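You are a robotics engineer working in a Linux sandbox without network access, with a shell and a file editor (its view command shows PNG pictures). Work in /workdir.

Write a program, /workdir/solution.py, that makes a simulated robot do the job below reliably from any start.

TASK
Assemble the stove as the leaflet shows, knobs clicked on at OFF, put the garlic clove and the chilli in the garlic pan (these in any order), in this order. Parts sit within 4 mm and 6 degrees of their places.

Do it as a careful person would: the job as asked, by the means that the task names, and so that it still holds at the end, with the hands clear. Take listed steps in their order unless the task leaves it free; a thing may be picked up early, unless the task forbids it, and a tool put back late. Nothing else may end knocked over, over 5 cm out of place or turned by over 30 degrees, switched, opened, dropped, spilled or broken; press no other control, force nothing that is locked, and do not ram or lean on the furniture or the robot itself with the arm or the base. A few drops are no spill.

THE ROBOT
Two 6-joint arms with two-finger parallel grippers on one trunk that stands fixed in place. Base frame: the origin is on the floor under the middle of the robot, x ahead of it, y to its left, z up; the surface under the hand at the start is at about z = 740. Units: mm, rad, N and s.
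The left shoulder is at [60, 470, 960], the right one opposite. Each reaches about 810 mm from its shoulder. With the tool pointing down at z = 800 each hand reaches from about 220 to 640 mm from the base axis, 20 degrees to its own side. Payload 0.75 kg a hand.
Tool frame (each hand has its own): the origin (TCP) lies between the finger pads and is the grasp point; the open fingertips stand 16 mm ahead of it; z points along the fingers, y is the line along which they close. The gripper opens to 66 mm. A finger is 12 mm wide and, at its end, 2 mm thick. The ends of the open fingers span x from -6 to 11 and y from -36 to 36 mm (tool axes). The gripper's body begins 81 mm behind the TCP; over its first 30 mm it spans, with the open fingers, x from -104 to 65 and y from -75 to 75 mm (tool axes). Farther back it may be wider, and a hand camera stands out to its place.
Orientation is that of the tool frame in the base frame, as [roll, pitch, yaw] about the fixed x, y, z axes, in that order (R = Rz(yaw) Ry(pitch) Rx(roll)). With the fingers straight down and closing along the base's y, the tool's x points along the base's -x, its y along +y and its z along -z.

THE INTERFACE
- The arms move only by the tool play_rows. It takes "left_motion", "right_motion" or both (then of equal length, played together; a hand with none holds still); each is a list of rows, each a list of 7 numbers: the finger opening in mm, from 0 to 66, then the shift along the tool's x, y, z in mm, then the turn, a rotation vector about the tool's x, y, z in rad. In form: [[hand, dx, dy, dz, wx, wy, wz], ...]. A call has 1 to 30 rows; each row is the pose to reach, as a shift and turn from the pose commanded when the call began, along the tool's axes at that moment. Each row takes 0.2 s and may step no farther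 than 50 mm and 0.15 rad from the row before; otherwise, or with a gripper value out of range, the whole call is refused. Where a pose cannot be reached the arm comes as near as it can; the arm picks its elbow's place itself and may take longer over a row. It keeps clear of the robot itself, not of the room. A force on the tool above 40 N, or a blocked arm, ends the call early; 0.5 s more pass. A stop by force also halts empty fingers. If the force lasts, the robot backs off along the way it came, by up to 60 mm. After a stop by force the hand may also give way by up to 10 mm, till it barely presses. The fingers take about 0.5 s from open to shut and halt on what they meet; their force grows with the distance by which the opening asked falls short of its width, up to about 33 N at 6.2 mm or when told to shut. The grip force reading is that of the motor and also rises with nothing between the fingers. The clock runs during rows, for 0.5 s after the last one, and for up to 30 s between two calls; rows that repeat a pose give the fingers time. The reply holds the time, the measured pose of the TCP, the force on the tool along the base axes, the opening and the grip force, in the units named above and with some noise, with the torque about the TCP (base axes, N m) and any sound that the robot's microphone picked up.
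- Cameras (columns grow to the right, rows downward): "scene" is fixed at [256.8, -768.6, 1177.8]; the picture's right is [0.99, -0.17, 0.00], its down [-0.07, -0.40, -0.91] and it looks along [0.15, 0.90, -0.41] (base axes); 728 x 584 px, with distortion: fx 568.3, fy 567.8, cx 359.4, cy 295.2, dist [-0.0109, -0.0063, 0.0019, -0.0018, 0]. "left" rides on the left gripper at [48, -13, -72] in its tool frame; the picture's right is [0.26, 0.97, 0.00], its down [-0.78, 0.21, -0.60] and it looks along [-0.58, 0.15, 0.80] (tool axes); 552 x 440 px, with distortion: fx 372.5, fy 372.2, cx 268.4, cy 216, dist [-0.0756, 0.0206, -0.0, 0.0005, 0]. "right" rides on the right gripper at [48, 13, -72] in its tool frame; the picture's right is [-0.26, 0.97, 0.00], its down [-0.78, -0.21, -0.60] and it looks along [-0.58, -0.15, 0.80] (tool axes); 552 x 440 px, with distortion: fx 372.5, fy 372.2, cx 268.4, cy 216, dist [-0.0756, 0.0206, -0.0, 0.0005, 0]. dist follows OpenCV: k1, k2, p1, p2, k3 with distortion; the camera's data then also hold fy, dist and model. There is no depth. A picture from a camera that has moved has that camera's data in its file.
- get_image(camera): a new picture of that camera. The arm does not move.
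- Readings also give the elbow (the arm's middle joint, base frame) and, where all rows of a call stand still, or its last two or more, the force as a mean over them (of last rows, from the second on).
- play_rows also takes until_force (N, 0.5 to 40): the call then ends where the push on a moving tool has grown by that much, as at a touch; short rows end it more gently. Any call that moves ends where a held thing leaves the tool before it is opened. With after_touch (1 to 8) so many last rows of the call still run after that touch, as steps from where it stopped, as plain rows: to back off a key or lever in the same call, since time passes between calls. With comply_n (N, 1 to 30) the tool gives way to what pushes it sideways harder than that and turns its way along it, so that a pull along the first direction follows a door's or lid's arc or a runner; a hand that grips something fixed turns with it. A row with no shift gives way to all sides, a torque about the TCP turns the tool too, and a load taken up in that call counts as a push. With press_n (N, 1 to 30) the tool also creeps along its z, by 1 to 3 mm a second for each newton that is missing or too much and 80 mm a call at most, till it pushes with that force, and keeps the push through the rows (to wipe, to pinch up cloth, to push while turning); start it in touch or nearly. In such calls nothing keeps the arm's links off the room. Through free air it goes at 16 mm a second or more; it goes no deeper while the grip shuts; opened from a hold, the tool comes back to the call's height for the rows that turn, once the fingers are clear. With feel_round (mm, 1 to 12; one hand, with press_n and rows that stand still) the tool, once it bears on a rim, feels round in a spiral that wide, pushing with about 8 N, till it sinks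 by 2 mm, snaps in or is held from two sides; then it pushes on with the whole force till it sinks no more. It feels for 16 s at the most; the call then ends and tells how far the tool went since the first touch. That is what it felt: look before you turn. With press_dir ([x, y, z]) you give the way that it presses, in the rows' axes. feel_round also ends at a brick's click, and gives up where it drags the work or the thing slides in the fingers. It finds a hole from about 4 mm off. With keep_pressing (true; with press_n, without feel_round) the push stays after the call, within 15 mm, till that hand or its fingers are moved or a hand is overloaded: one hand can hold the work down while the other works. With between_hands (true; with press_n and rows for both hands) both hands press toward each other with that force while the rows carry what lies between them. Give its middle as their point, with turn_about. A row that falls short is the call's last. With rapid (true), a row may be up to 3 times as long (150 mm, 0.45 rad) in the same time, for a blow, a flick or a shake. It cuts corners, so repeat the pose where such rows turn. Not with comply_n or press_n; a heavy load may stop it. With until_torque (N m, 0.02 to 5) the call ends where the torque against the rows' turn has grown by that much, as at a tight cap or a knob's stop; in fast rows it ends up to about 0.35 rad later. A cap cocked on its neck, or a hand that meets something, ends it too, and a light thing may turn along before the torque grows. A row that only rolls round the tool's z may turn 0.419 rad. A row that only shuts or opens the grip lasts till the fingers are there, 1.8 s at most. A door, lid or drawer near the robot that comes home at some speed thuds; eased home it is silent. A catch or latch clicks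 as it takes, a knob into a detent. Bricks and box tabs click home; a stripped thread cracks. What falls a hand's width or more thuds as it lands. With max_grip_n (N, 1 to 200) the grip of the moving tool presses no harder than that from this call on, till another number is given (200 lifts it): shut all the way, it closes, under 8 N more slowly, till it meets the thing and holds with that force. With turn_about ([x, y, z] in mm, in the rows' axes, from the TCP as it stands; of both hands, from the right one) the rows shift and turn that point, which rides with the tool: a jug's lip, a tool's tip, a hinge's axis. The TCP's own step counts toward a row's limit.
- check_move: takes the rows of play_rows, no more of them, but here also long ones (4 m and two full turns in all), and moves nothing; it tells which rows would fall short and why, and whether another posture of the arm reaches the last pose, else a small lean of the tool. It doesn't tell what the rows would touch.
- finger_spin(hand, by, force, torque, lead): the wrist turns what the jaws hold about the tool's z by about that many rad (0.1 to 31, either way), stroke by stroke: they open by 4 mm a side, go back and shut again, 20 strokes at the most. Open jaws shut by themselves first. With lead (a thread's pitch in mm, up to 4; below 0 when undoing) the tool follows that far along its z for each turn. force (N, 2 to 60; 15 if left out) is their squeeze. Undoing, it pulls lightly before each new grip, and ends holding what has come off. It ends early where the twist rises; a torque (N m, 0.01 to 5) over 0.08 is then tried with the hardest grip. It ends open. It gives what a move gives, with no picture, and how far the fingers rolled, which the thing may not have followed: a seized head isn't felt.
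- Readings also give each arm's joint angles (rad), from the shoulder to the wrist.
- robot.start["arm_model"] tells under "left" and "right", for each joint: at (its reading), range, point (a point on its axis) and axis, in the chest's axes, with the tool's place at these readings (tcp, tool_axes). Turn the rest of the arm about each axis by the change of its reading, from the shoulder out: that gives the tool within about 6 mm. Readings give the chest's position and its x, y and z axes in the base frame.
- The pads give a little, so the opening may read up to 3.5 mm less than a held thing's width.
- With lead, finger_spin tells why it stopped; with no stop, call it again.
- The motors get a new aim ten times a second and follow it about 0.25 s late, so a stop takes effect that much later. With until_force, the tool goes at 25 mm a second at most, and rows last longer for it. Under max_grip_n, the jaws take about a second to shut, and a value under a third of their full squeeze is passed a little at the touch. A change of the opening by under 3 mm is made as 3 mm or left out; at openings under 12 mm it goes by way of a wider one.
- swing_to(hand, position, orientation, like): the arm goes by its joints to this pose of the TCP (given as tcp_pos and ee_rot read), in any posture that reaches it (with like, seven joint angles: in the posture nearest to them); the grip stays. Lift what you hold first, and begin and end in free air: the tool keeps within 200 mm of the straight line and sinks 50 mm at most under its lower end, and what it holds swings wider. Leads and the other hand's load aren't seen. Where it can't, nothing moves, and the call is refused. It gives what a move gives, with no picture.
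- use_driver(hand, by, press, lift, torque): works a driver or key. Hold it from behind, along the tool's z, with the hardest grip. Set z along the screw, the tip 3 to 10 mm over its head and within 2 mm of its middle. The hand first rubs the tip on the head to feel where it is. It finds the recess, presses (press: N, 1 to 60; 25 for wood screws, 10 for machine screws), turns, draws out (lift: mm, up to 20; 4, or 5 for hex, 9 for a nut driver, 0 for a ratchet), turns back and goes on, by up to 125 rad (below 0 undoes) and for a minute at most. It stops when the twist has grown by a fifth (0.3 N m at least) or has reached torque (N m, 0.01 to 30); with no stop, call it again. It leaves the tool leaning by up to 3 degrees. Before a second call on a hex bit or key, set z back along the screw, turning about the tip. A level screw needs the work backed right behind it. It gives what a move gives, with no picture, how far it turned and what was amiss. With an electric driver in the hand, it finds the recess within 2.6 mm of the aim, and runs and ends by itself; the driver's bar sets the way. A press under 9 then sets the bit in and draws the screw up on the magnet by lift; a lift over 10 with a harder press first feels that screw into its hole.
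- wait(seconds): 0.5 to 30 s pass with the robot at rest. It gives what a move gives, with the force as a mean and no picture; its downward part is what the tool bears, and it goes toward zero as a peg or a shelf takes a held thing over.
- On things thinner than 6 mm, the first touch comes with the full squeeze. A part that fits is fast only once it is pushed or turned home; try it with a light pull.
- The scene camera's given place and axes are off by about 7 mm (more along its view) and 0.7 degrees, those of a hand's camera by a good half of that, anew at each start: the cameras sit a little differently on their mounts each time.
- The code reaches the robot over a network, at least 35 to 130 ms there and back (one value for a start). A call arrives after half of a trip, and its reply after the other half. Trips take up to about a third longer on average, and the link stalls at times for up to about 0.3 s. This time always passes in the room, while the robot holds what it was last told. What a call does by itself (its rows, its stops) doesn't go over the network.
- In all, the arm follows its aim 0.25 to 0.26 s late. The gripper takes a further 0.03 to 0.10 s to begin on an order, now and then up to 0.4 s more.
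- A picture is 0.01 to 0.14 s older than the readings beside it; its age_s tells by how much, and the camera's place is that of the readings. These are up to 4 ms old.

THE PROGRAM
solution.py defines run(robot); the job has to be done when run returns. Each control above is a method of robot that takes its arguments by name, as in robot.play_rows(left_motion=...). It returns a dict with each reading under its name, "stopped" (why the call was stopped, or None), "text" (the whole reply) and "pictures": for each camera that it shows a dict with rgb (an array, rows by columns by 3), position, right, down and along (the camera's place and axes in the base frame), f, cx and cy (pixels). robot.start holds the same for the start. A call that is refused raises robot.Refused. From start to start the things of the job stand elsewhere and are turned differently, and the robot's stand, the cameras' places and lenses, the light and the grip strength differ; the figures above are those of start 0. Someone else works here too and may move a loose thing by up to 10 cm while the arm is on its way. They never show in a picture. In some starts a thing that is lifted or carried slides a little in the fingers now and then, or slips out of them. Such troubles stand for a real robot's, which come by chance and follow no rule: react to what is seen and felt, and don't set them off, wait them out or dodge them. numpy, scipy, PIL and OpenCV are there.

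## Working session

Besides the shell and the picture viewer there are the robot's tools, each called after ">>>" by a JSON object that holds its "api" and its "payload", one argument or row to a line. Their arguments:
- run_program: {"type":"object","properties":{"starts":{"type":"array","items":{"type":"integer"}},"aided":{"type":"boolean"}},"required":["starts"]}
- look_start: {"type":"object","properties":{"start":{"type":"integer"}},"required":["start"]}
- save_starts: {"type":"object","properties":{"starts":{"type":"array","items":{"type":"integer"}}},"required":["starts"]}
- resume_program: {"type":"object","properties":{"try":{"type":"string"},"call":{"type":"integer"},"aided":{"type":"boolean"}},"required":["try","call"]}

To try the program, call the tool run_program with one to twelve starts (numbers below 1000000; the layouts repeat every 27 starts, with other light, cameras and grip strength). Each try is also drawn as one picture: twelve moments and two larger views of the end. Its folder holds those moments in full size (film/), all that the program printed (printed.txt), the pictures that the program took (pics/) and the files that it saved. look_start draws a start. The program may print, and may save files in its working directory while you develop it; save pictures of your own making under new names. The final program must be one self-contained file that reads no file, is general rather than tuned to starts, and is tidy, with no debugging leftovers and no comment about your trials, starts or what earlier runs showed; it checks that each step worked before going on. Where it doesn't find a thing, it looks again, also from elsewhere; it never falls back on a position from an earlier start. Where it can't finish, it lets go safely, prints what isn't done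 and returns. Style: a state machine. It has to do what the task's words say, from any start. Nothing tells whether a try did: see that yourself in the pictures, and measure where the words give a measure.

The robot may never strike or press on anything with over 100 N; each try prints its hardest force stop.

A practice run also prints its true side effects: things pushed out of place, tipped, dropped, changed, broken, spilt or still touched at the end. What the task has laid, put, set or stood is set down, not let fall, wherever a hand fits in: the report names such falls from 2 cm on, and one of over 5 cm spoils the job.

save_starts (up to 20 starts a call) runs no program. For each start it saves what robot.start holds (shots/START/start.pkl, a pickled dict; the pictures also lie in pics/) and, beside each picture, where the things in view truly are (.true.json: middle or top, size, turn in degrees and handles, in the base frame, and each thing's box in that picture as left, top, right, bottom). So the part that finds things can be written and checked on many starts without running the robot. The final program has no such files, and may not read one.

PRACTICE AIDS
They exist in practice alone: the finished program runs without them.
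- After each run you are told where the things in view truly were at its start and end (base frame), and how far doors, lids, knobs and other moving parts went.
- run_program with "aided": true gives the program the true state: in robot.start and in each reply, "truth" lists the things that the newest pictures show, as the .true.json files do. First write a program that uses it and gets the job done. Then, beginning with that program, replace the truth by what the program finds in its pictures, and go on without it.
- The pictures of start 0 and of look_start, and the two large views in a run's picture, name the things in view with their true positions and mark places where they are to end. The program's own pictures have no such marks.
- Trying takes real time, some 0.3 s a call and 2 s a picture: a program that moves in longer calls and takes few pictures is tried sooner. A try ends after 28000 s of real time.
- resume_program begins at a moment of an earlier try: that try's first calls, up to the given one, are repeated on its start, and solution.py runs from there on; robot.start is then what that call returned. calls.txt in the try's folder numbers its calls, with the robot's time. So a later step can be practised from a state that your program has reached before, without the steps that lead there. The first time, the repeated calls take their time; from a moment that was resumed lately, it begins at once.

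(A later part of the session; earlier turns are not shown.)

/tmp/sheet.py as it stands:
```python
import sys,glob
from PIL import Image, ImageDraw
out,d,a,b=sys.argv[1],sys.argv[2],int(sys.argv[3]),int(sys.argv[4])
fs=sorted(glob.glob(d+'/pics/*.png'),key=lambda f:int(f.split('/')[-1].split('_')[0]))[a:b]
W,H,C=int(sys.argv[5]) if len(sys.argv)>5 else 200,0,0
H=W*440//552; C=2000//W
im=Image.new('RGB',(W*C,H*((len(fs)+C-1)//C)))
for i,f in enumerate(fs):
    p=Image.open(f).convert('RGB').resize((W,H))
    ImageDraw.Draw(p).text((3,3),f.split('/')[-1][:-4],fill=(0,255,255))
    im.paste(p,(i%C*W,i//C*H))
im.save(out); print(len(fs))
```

View /tmp/l1.png

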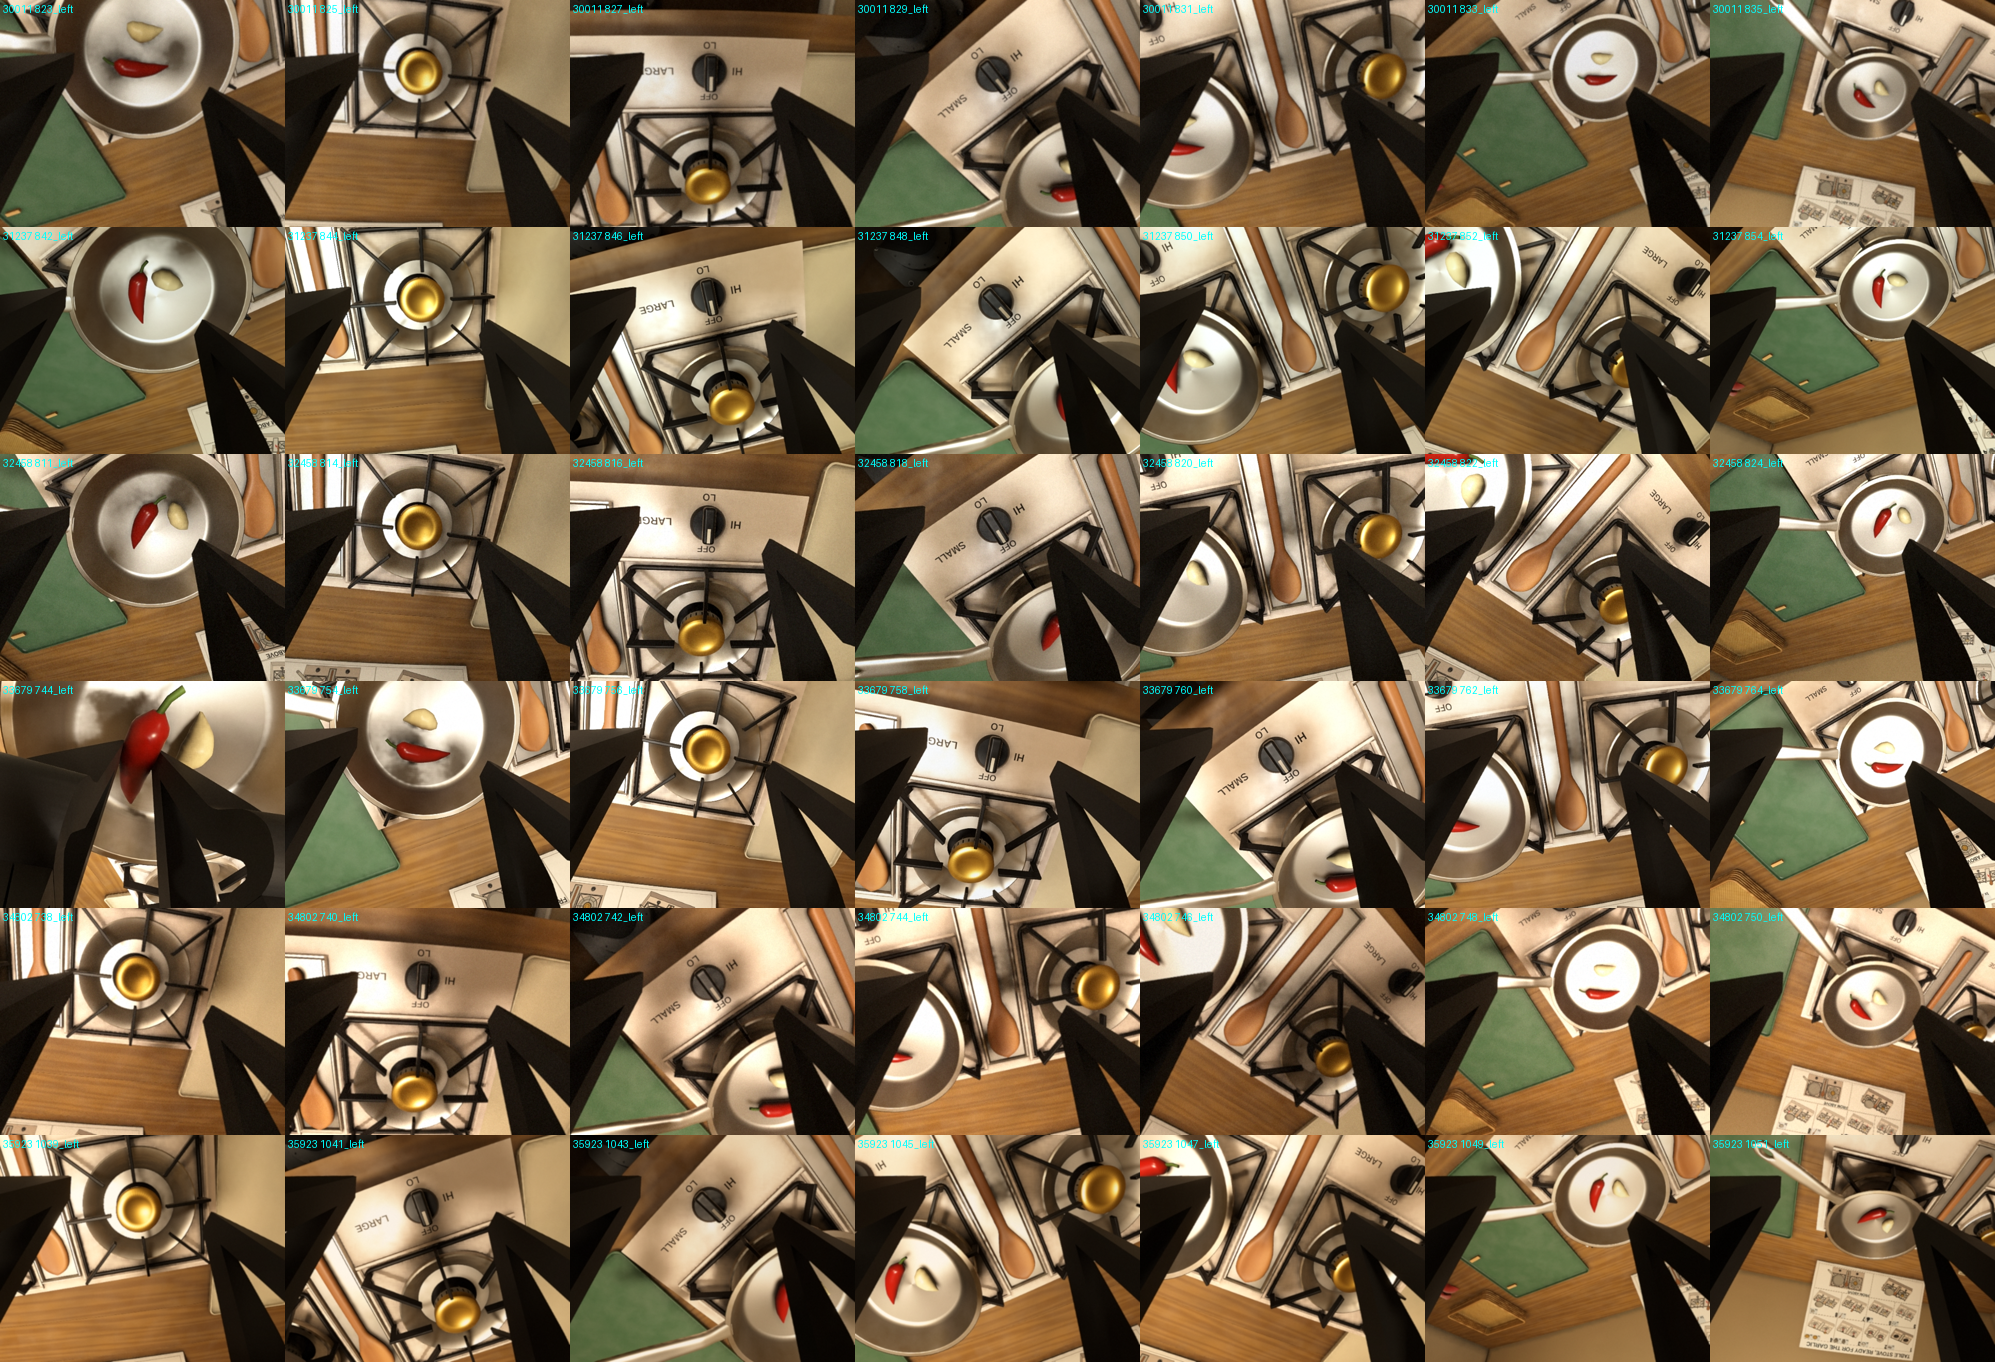

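View /tmp/l2.png

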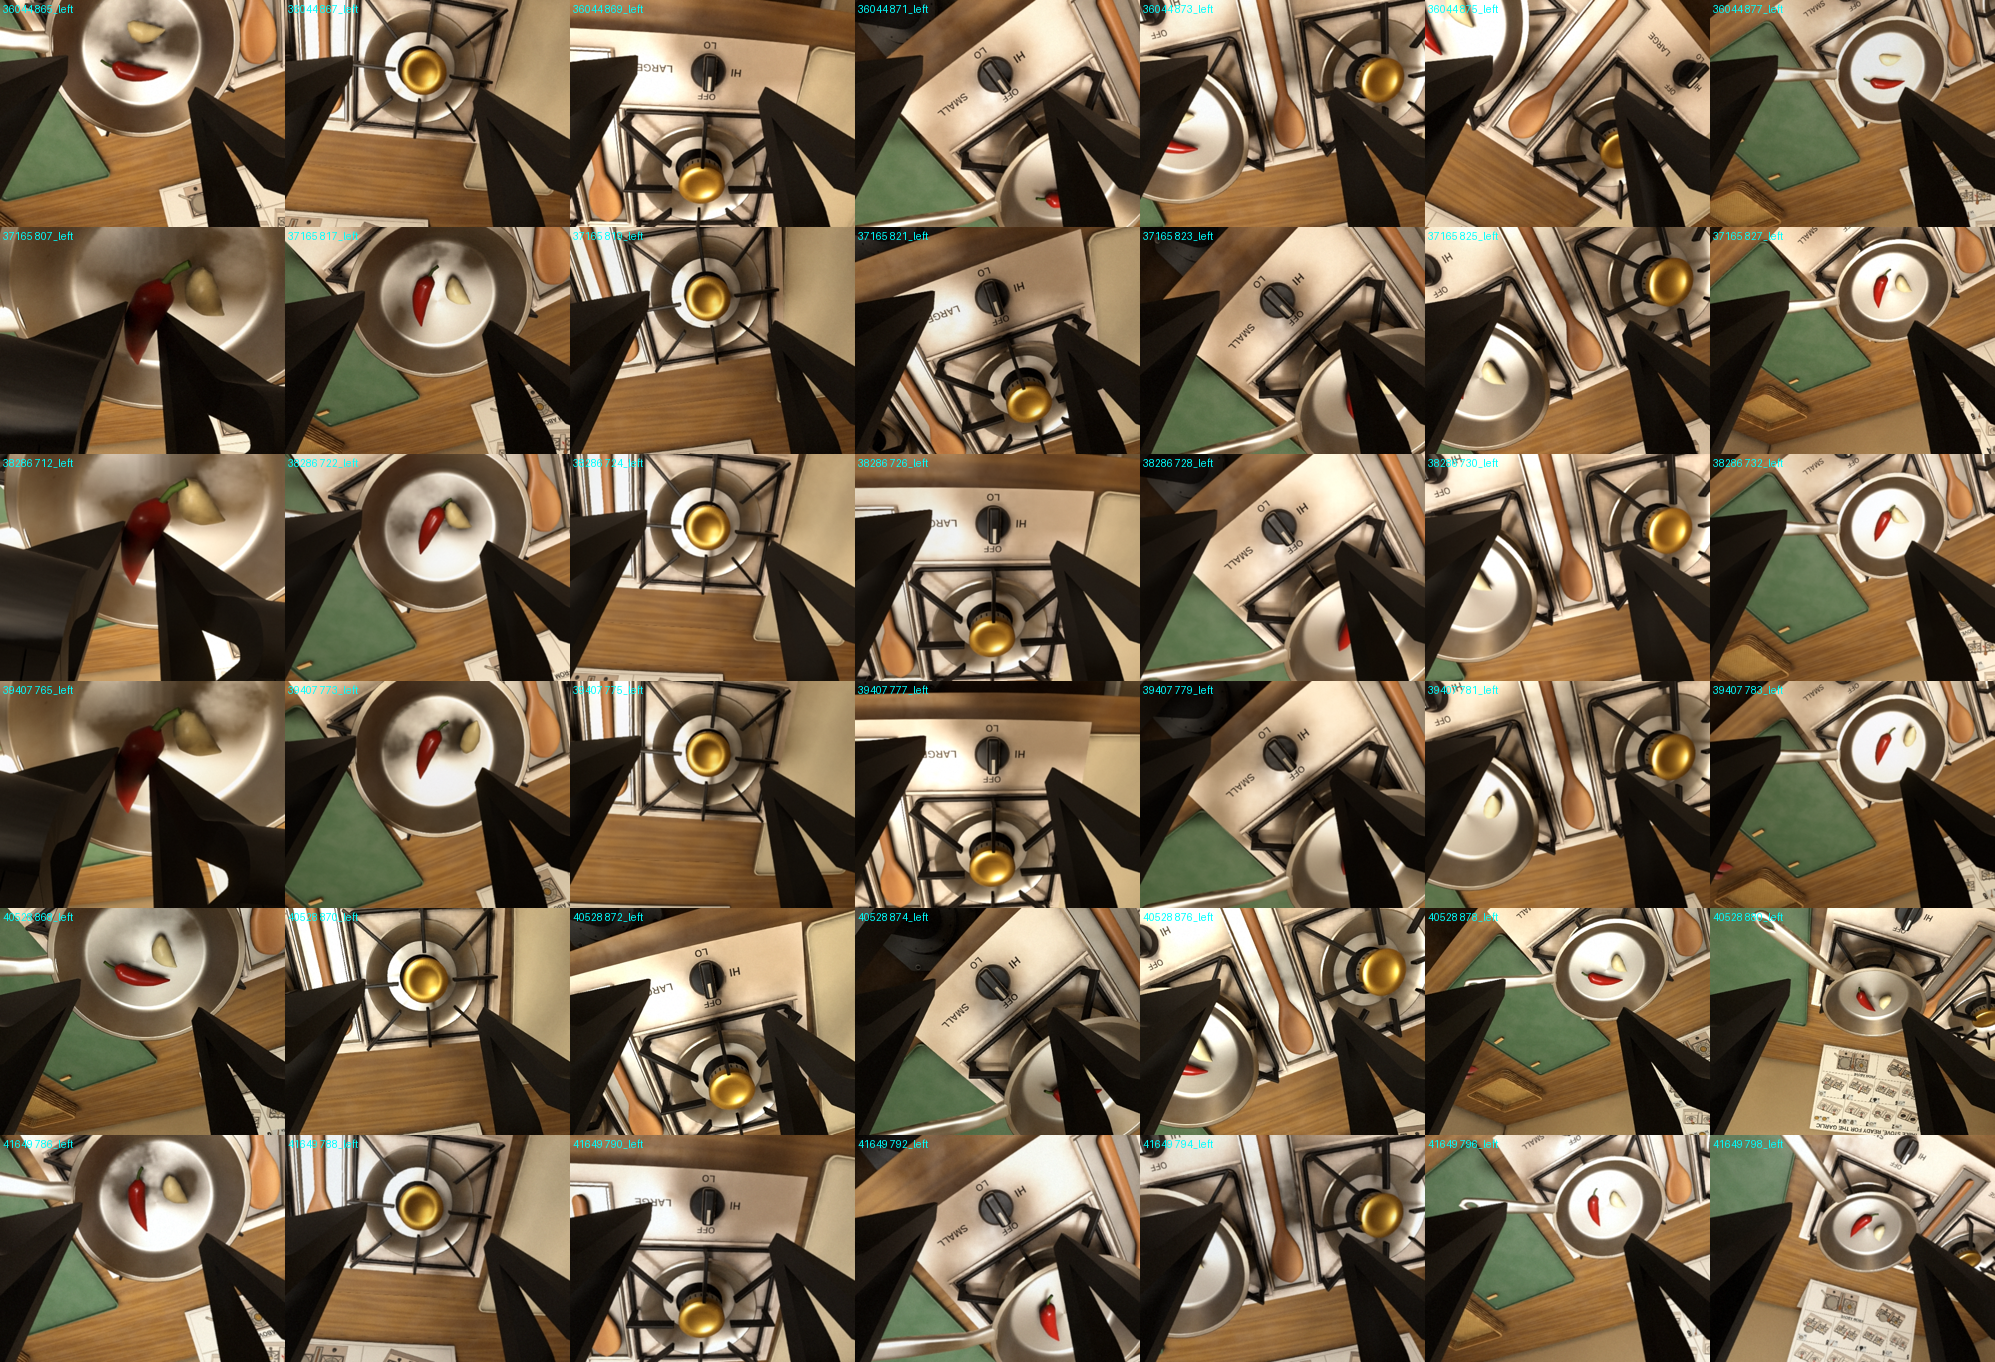

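```bash
cd /workdir && for s in 30011 31237 32458 33679 34802 36044 37165 38286 39407 40528 41649; do python3 /tmp/sheet.py /tmp/c_$s.png runs/063_start$s 24 220 153; done; python3 /tmp/sheet.py /tmp/c_35923.png runs/063_start35923 24 112 153
```

```text
138
144
145
126
122
141
141
113
127
156
130
88
```

View /tmp/c_38286.png

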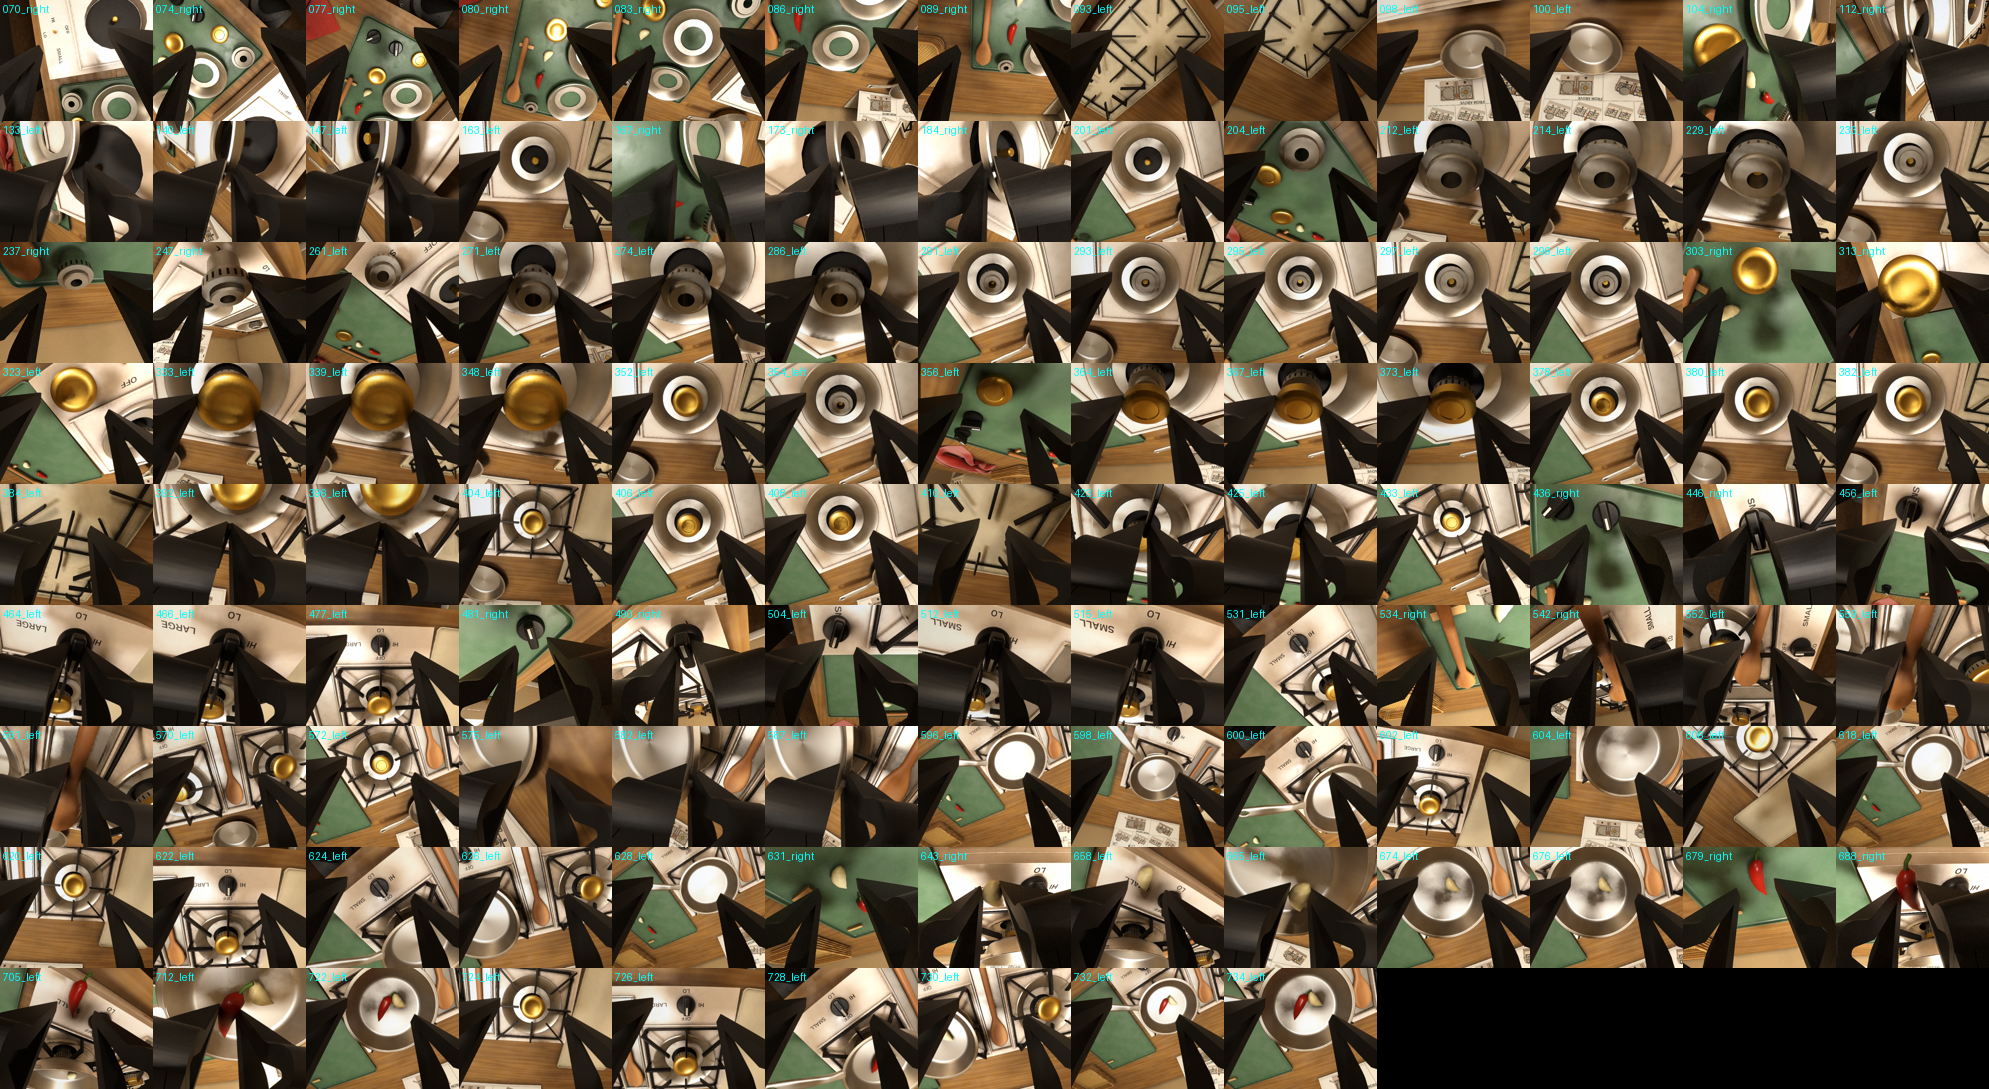

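View /tmp/c_30011.png

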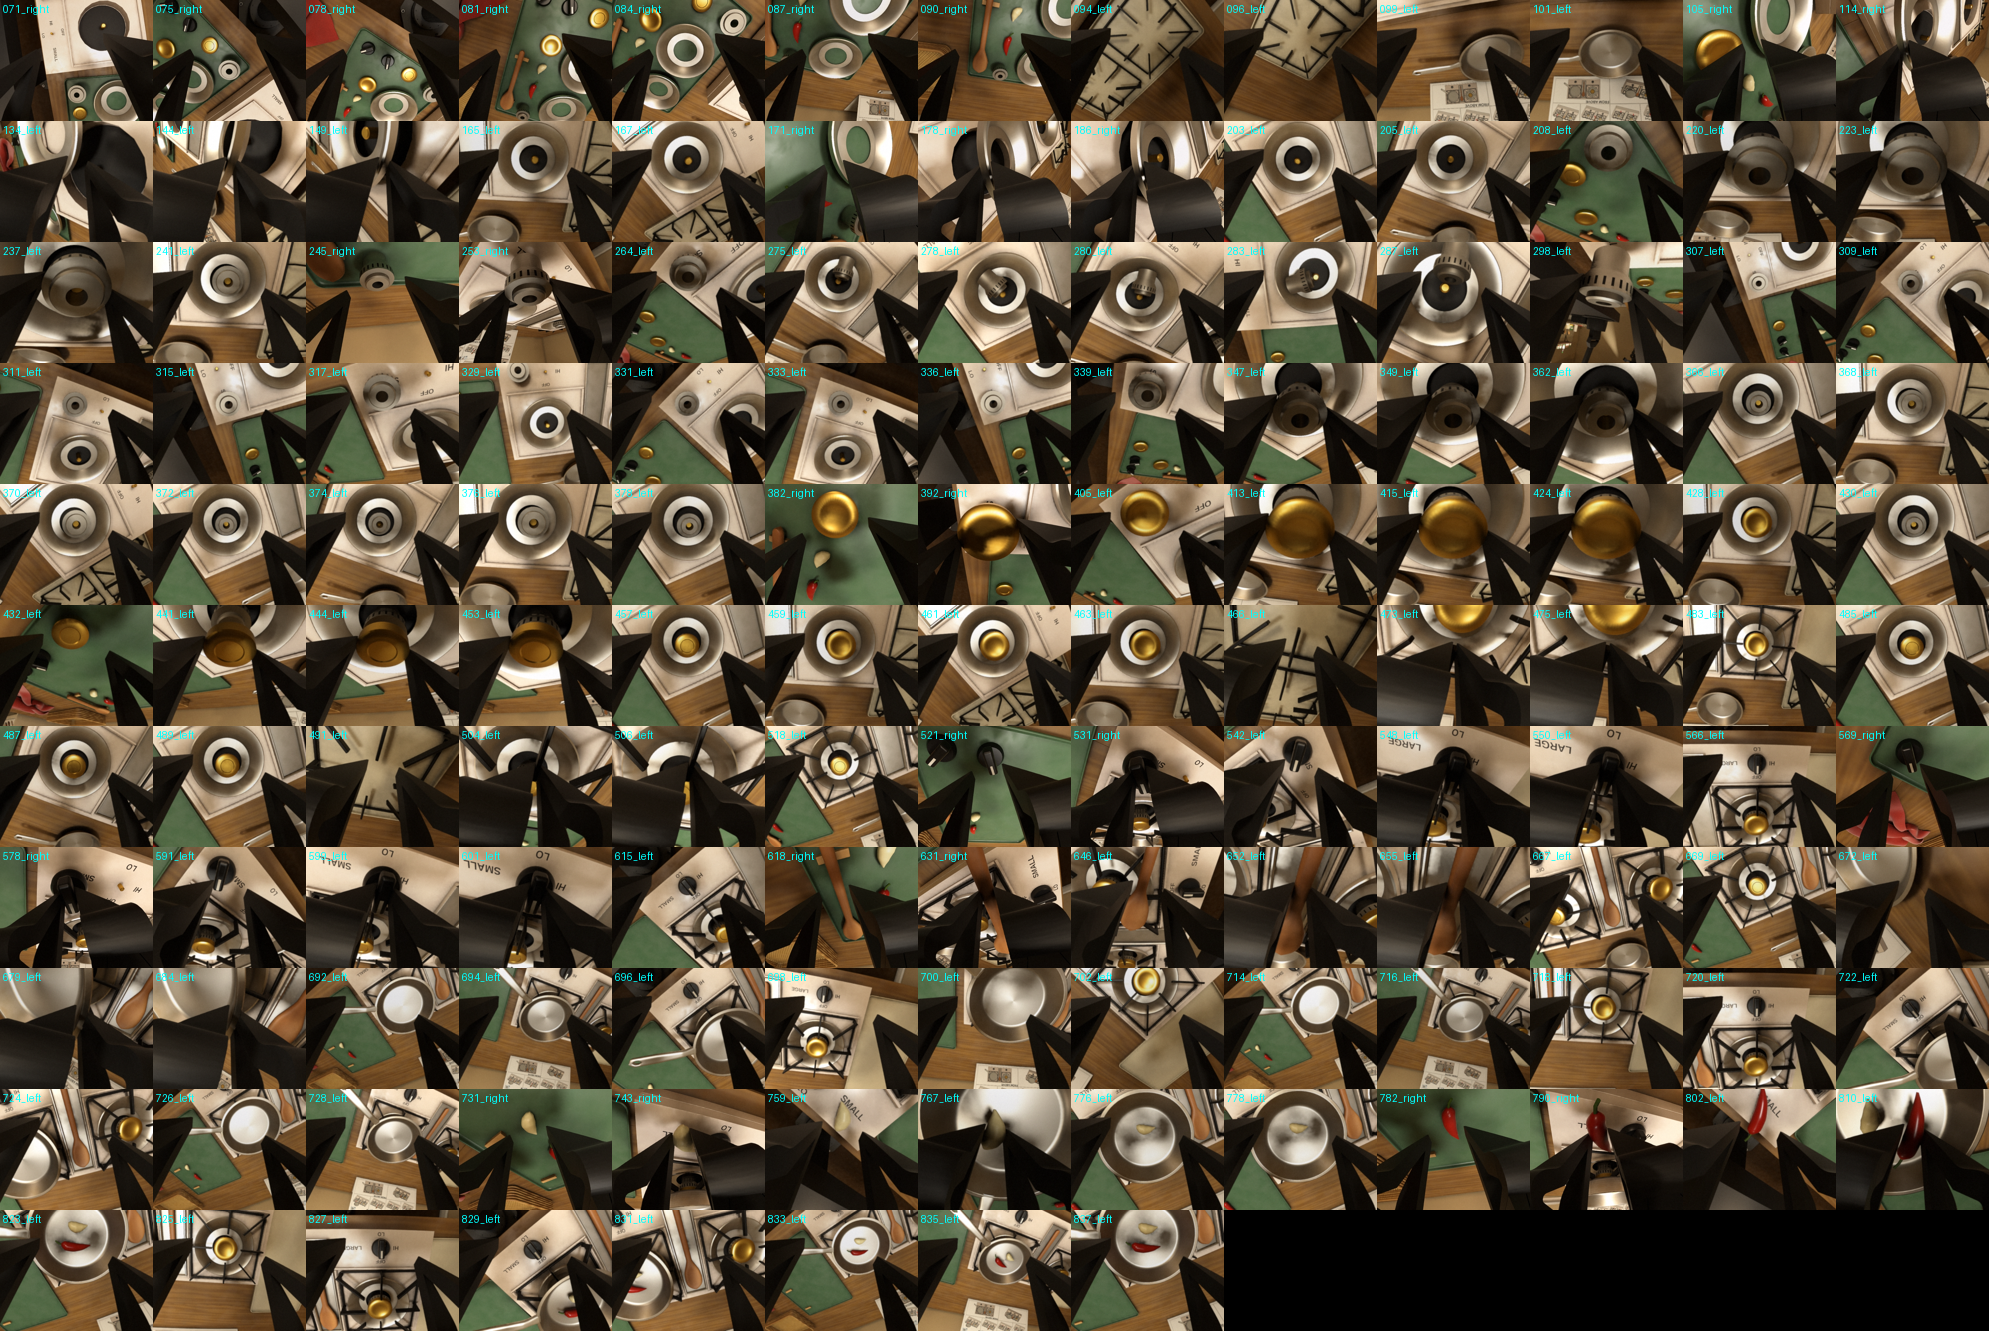

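View /tmp/c_31237.png

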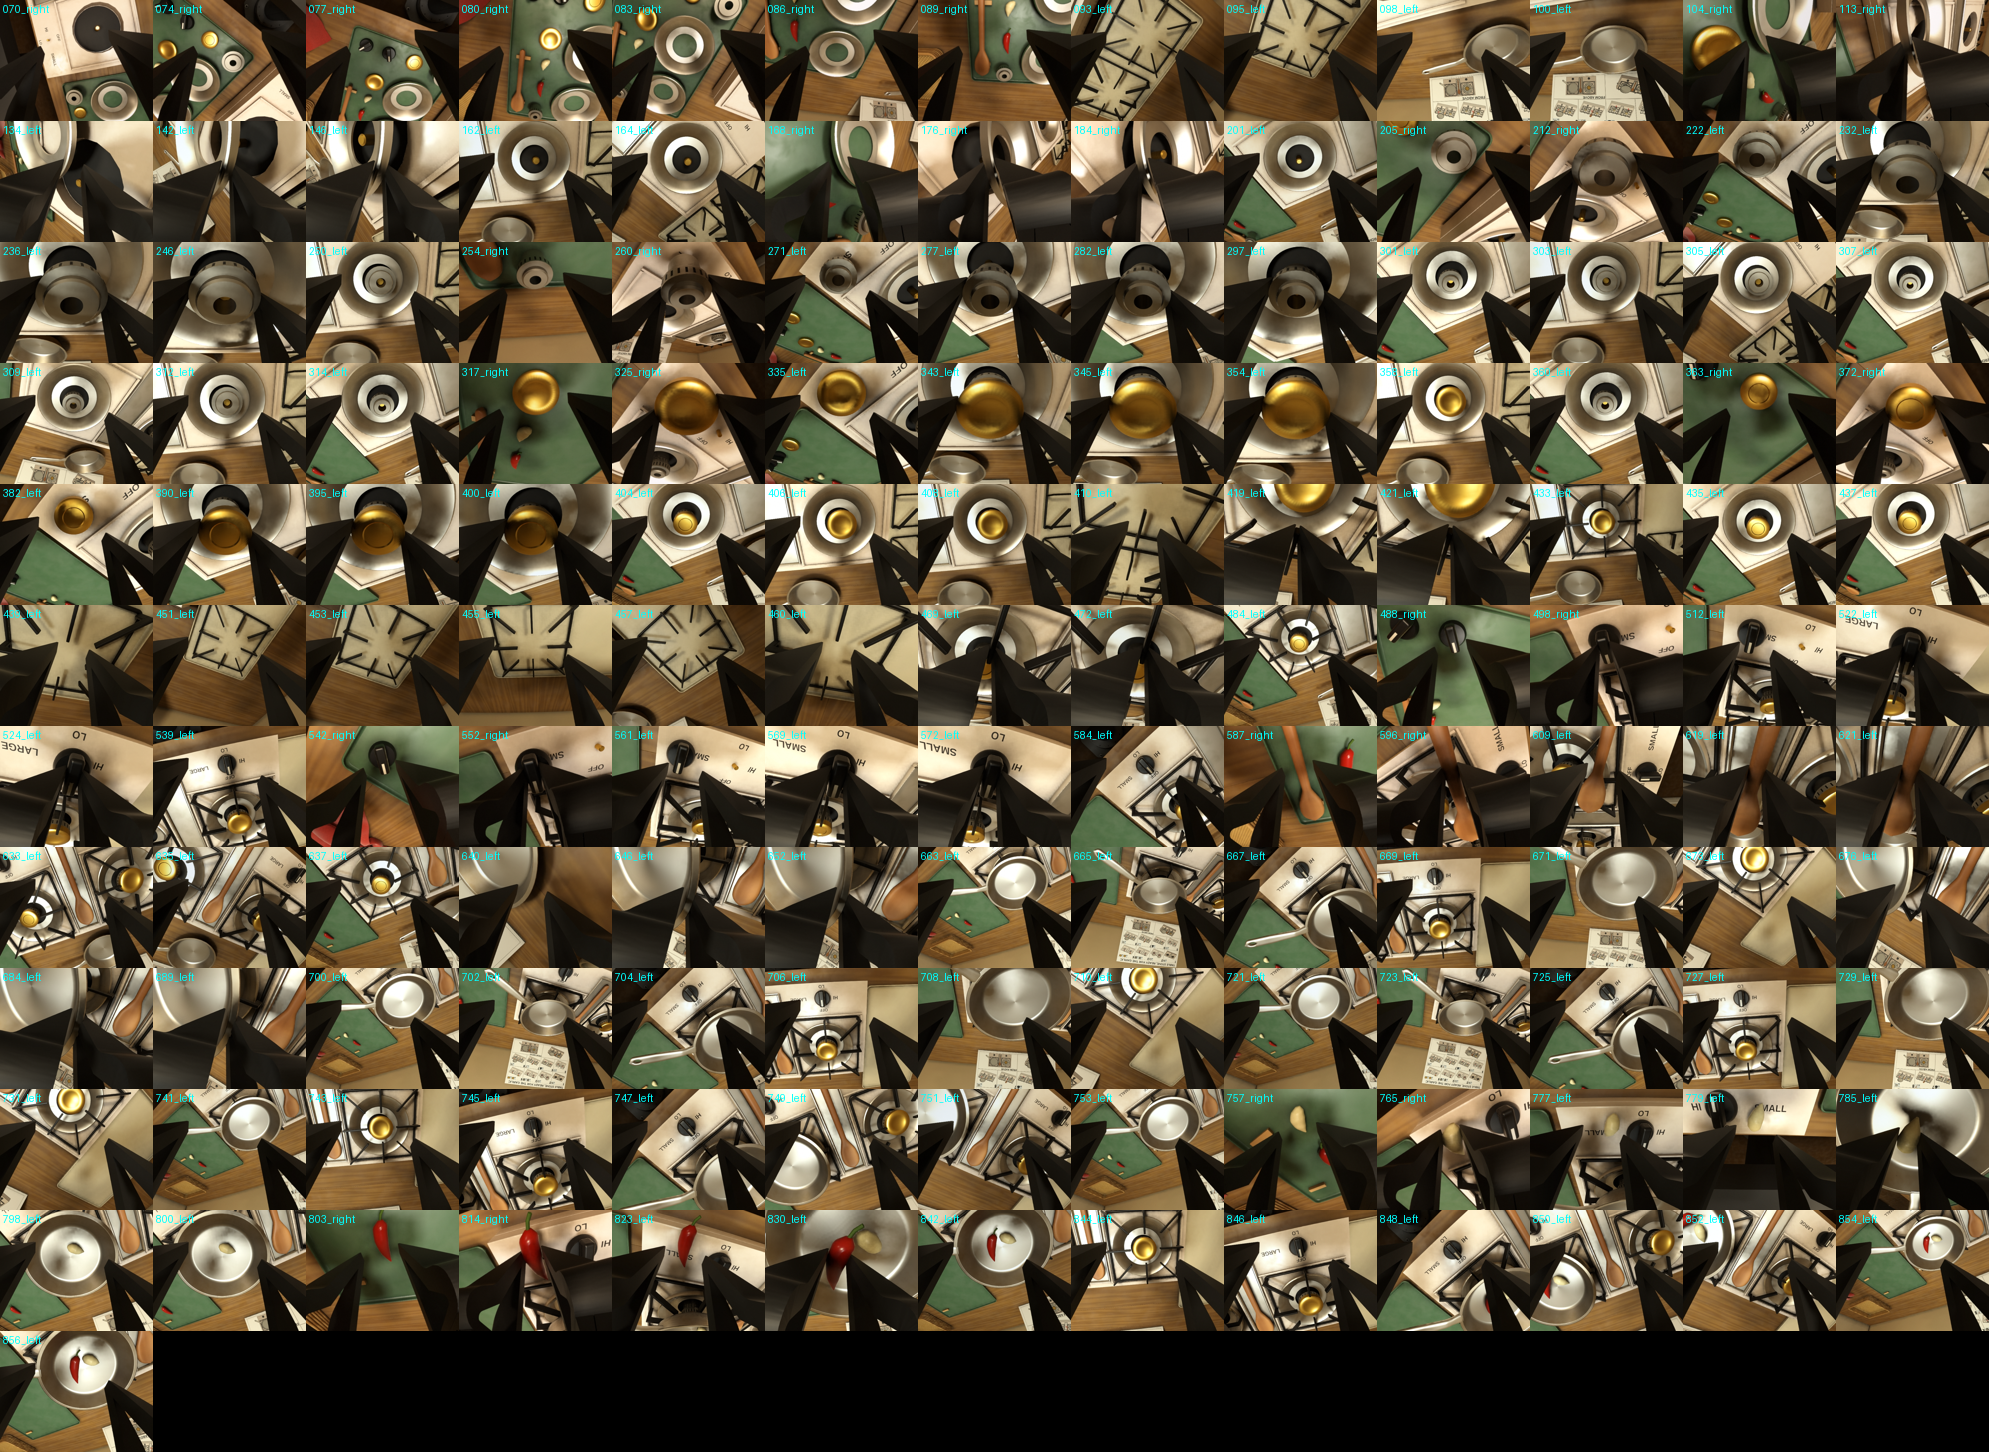

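View /tmp/c_32458.png

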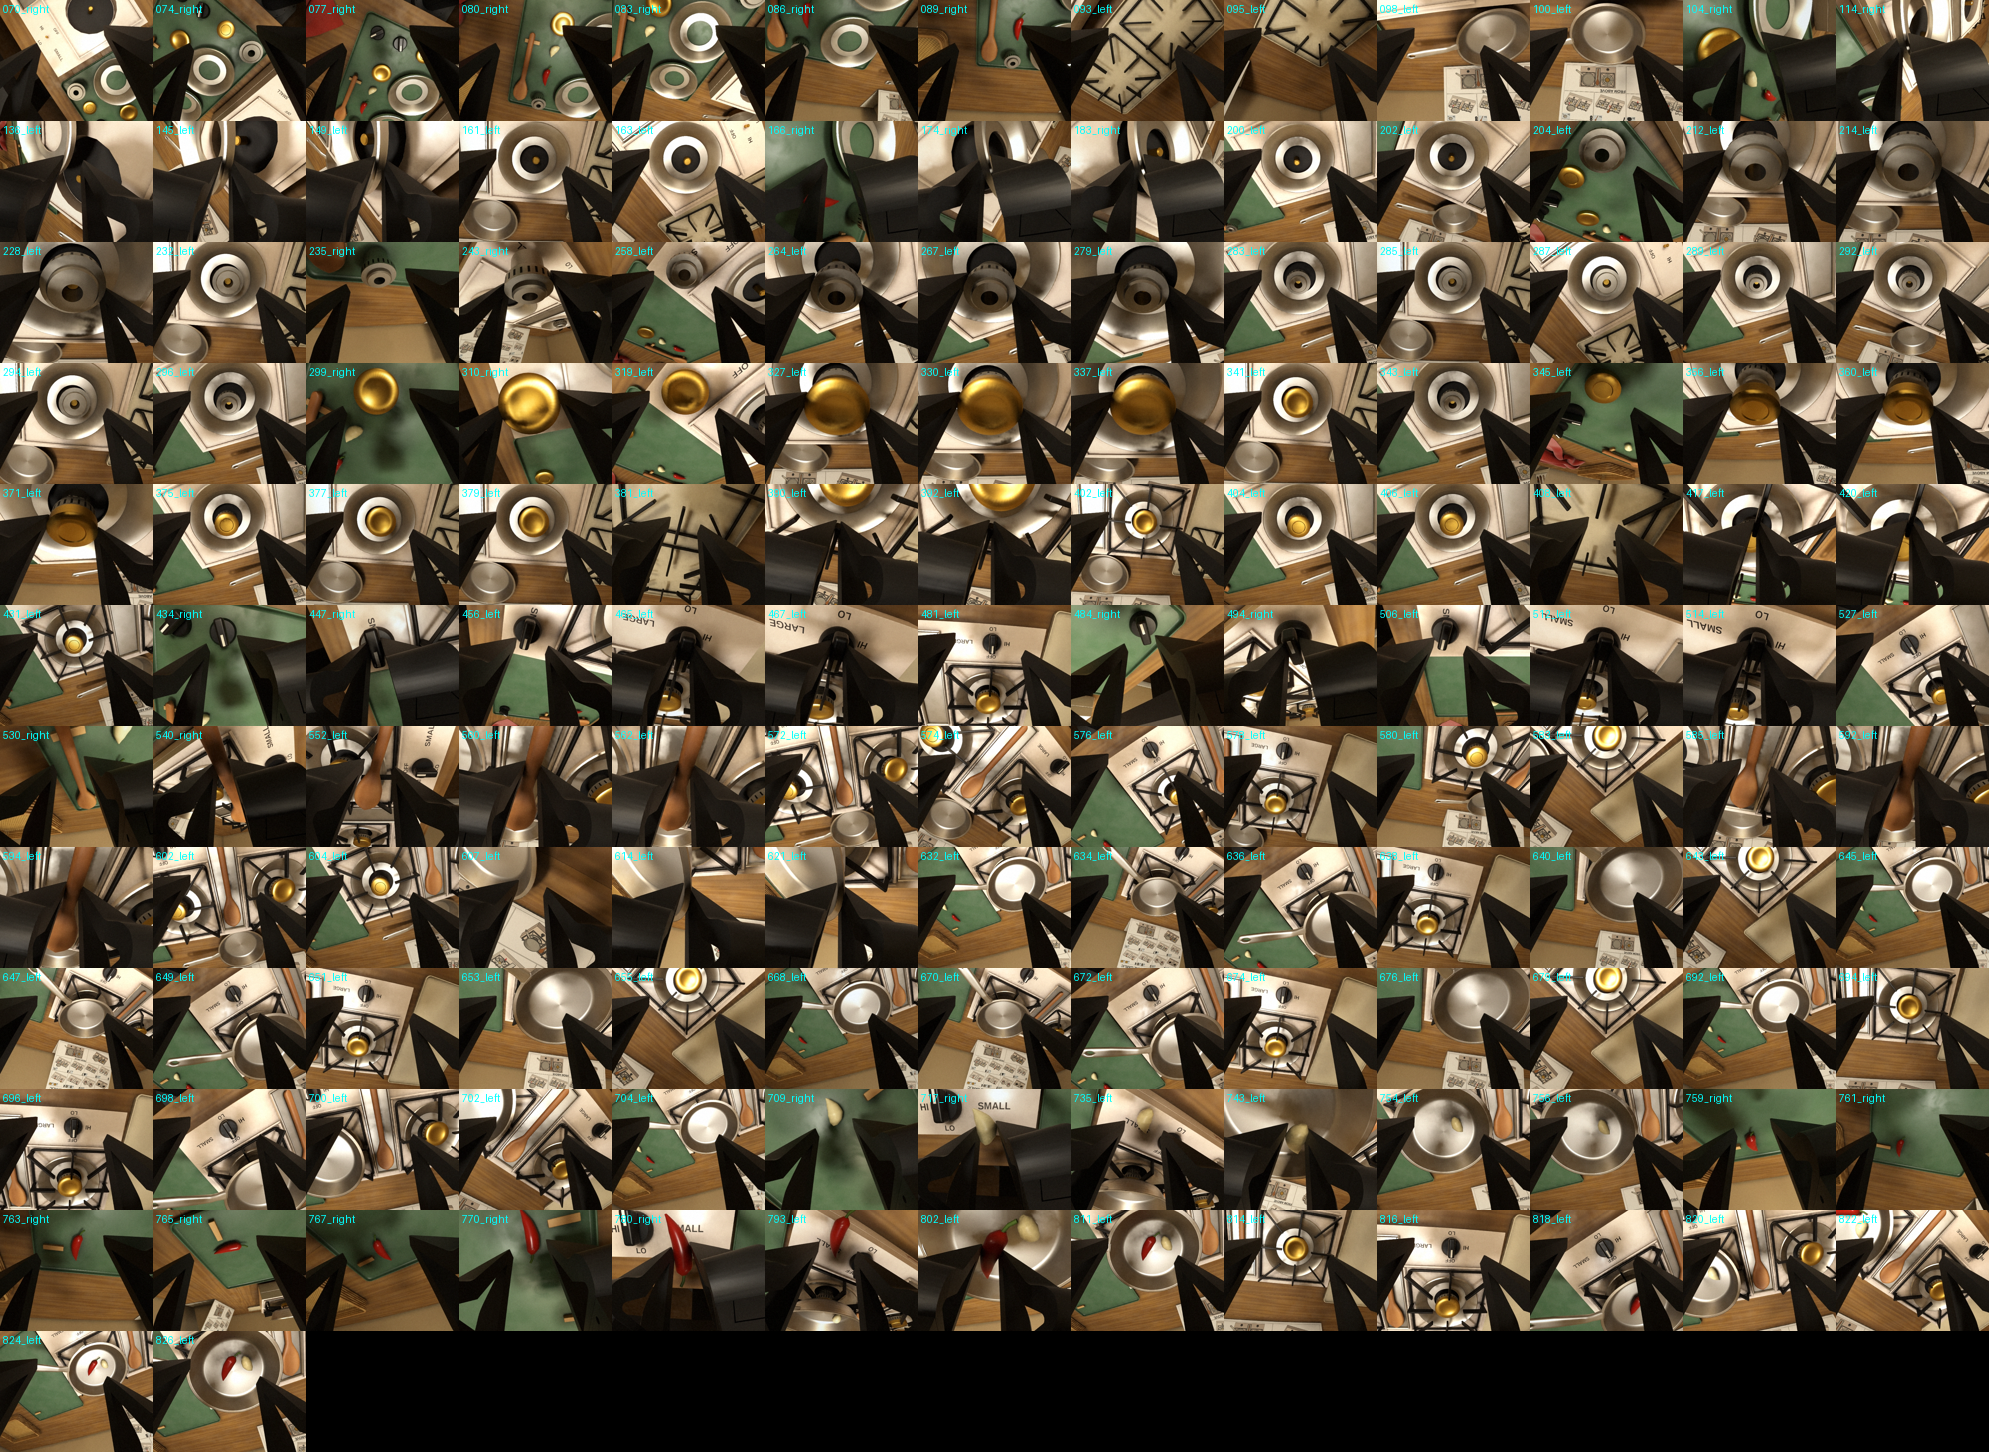

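View /tmp/c_33679.png

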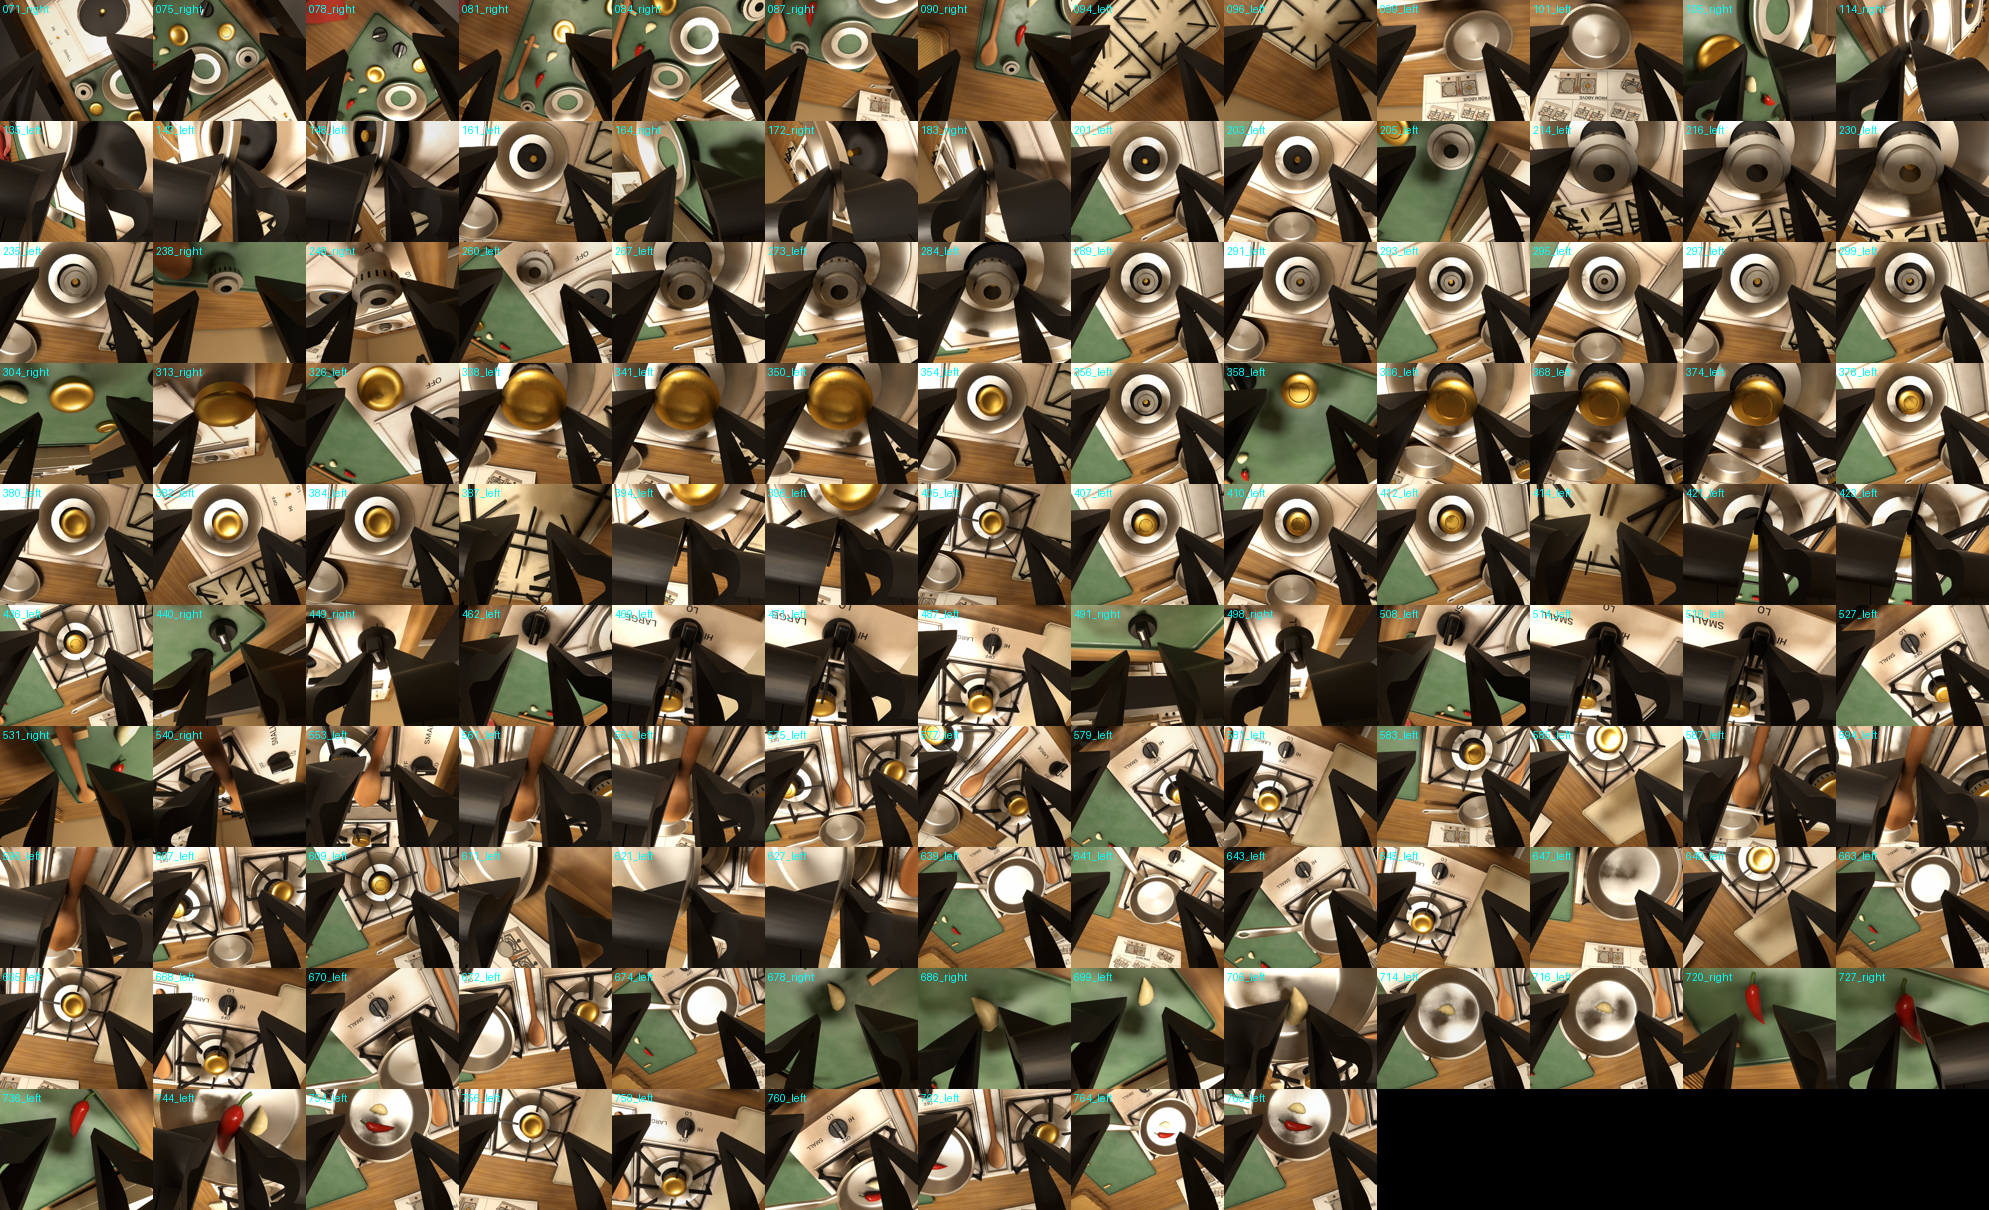

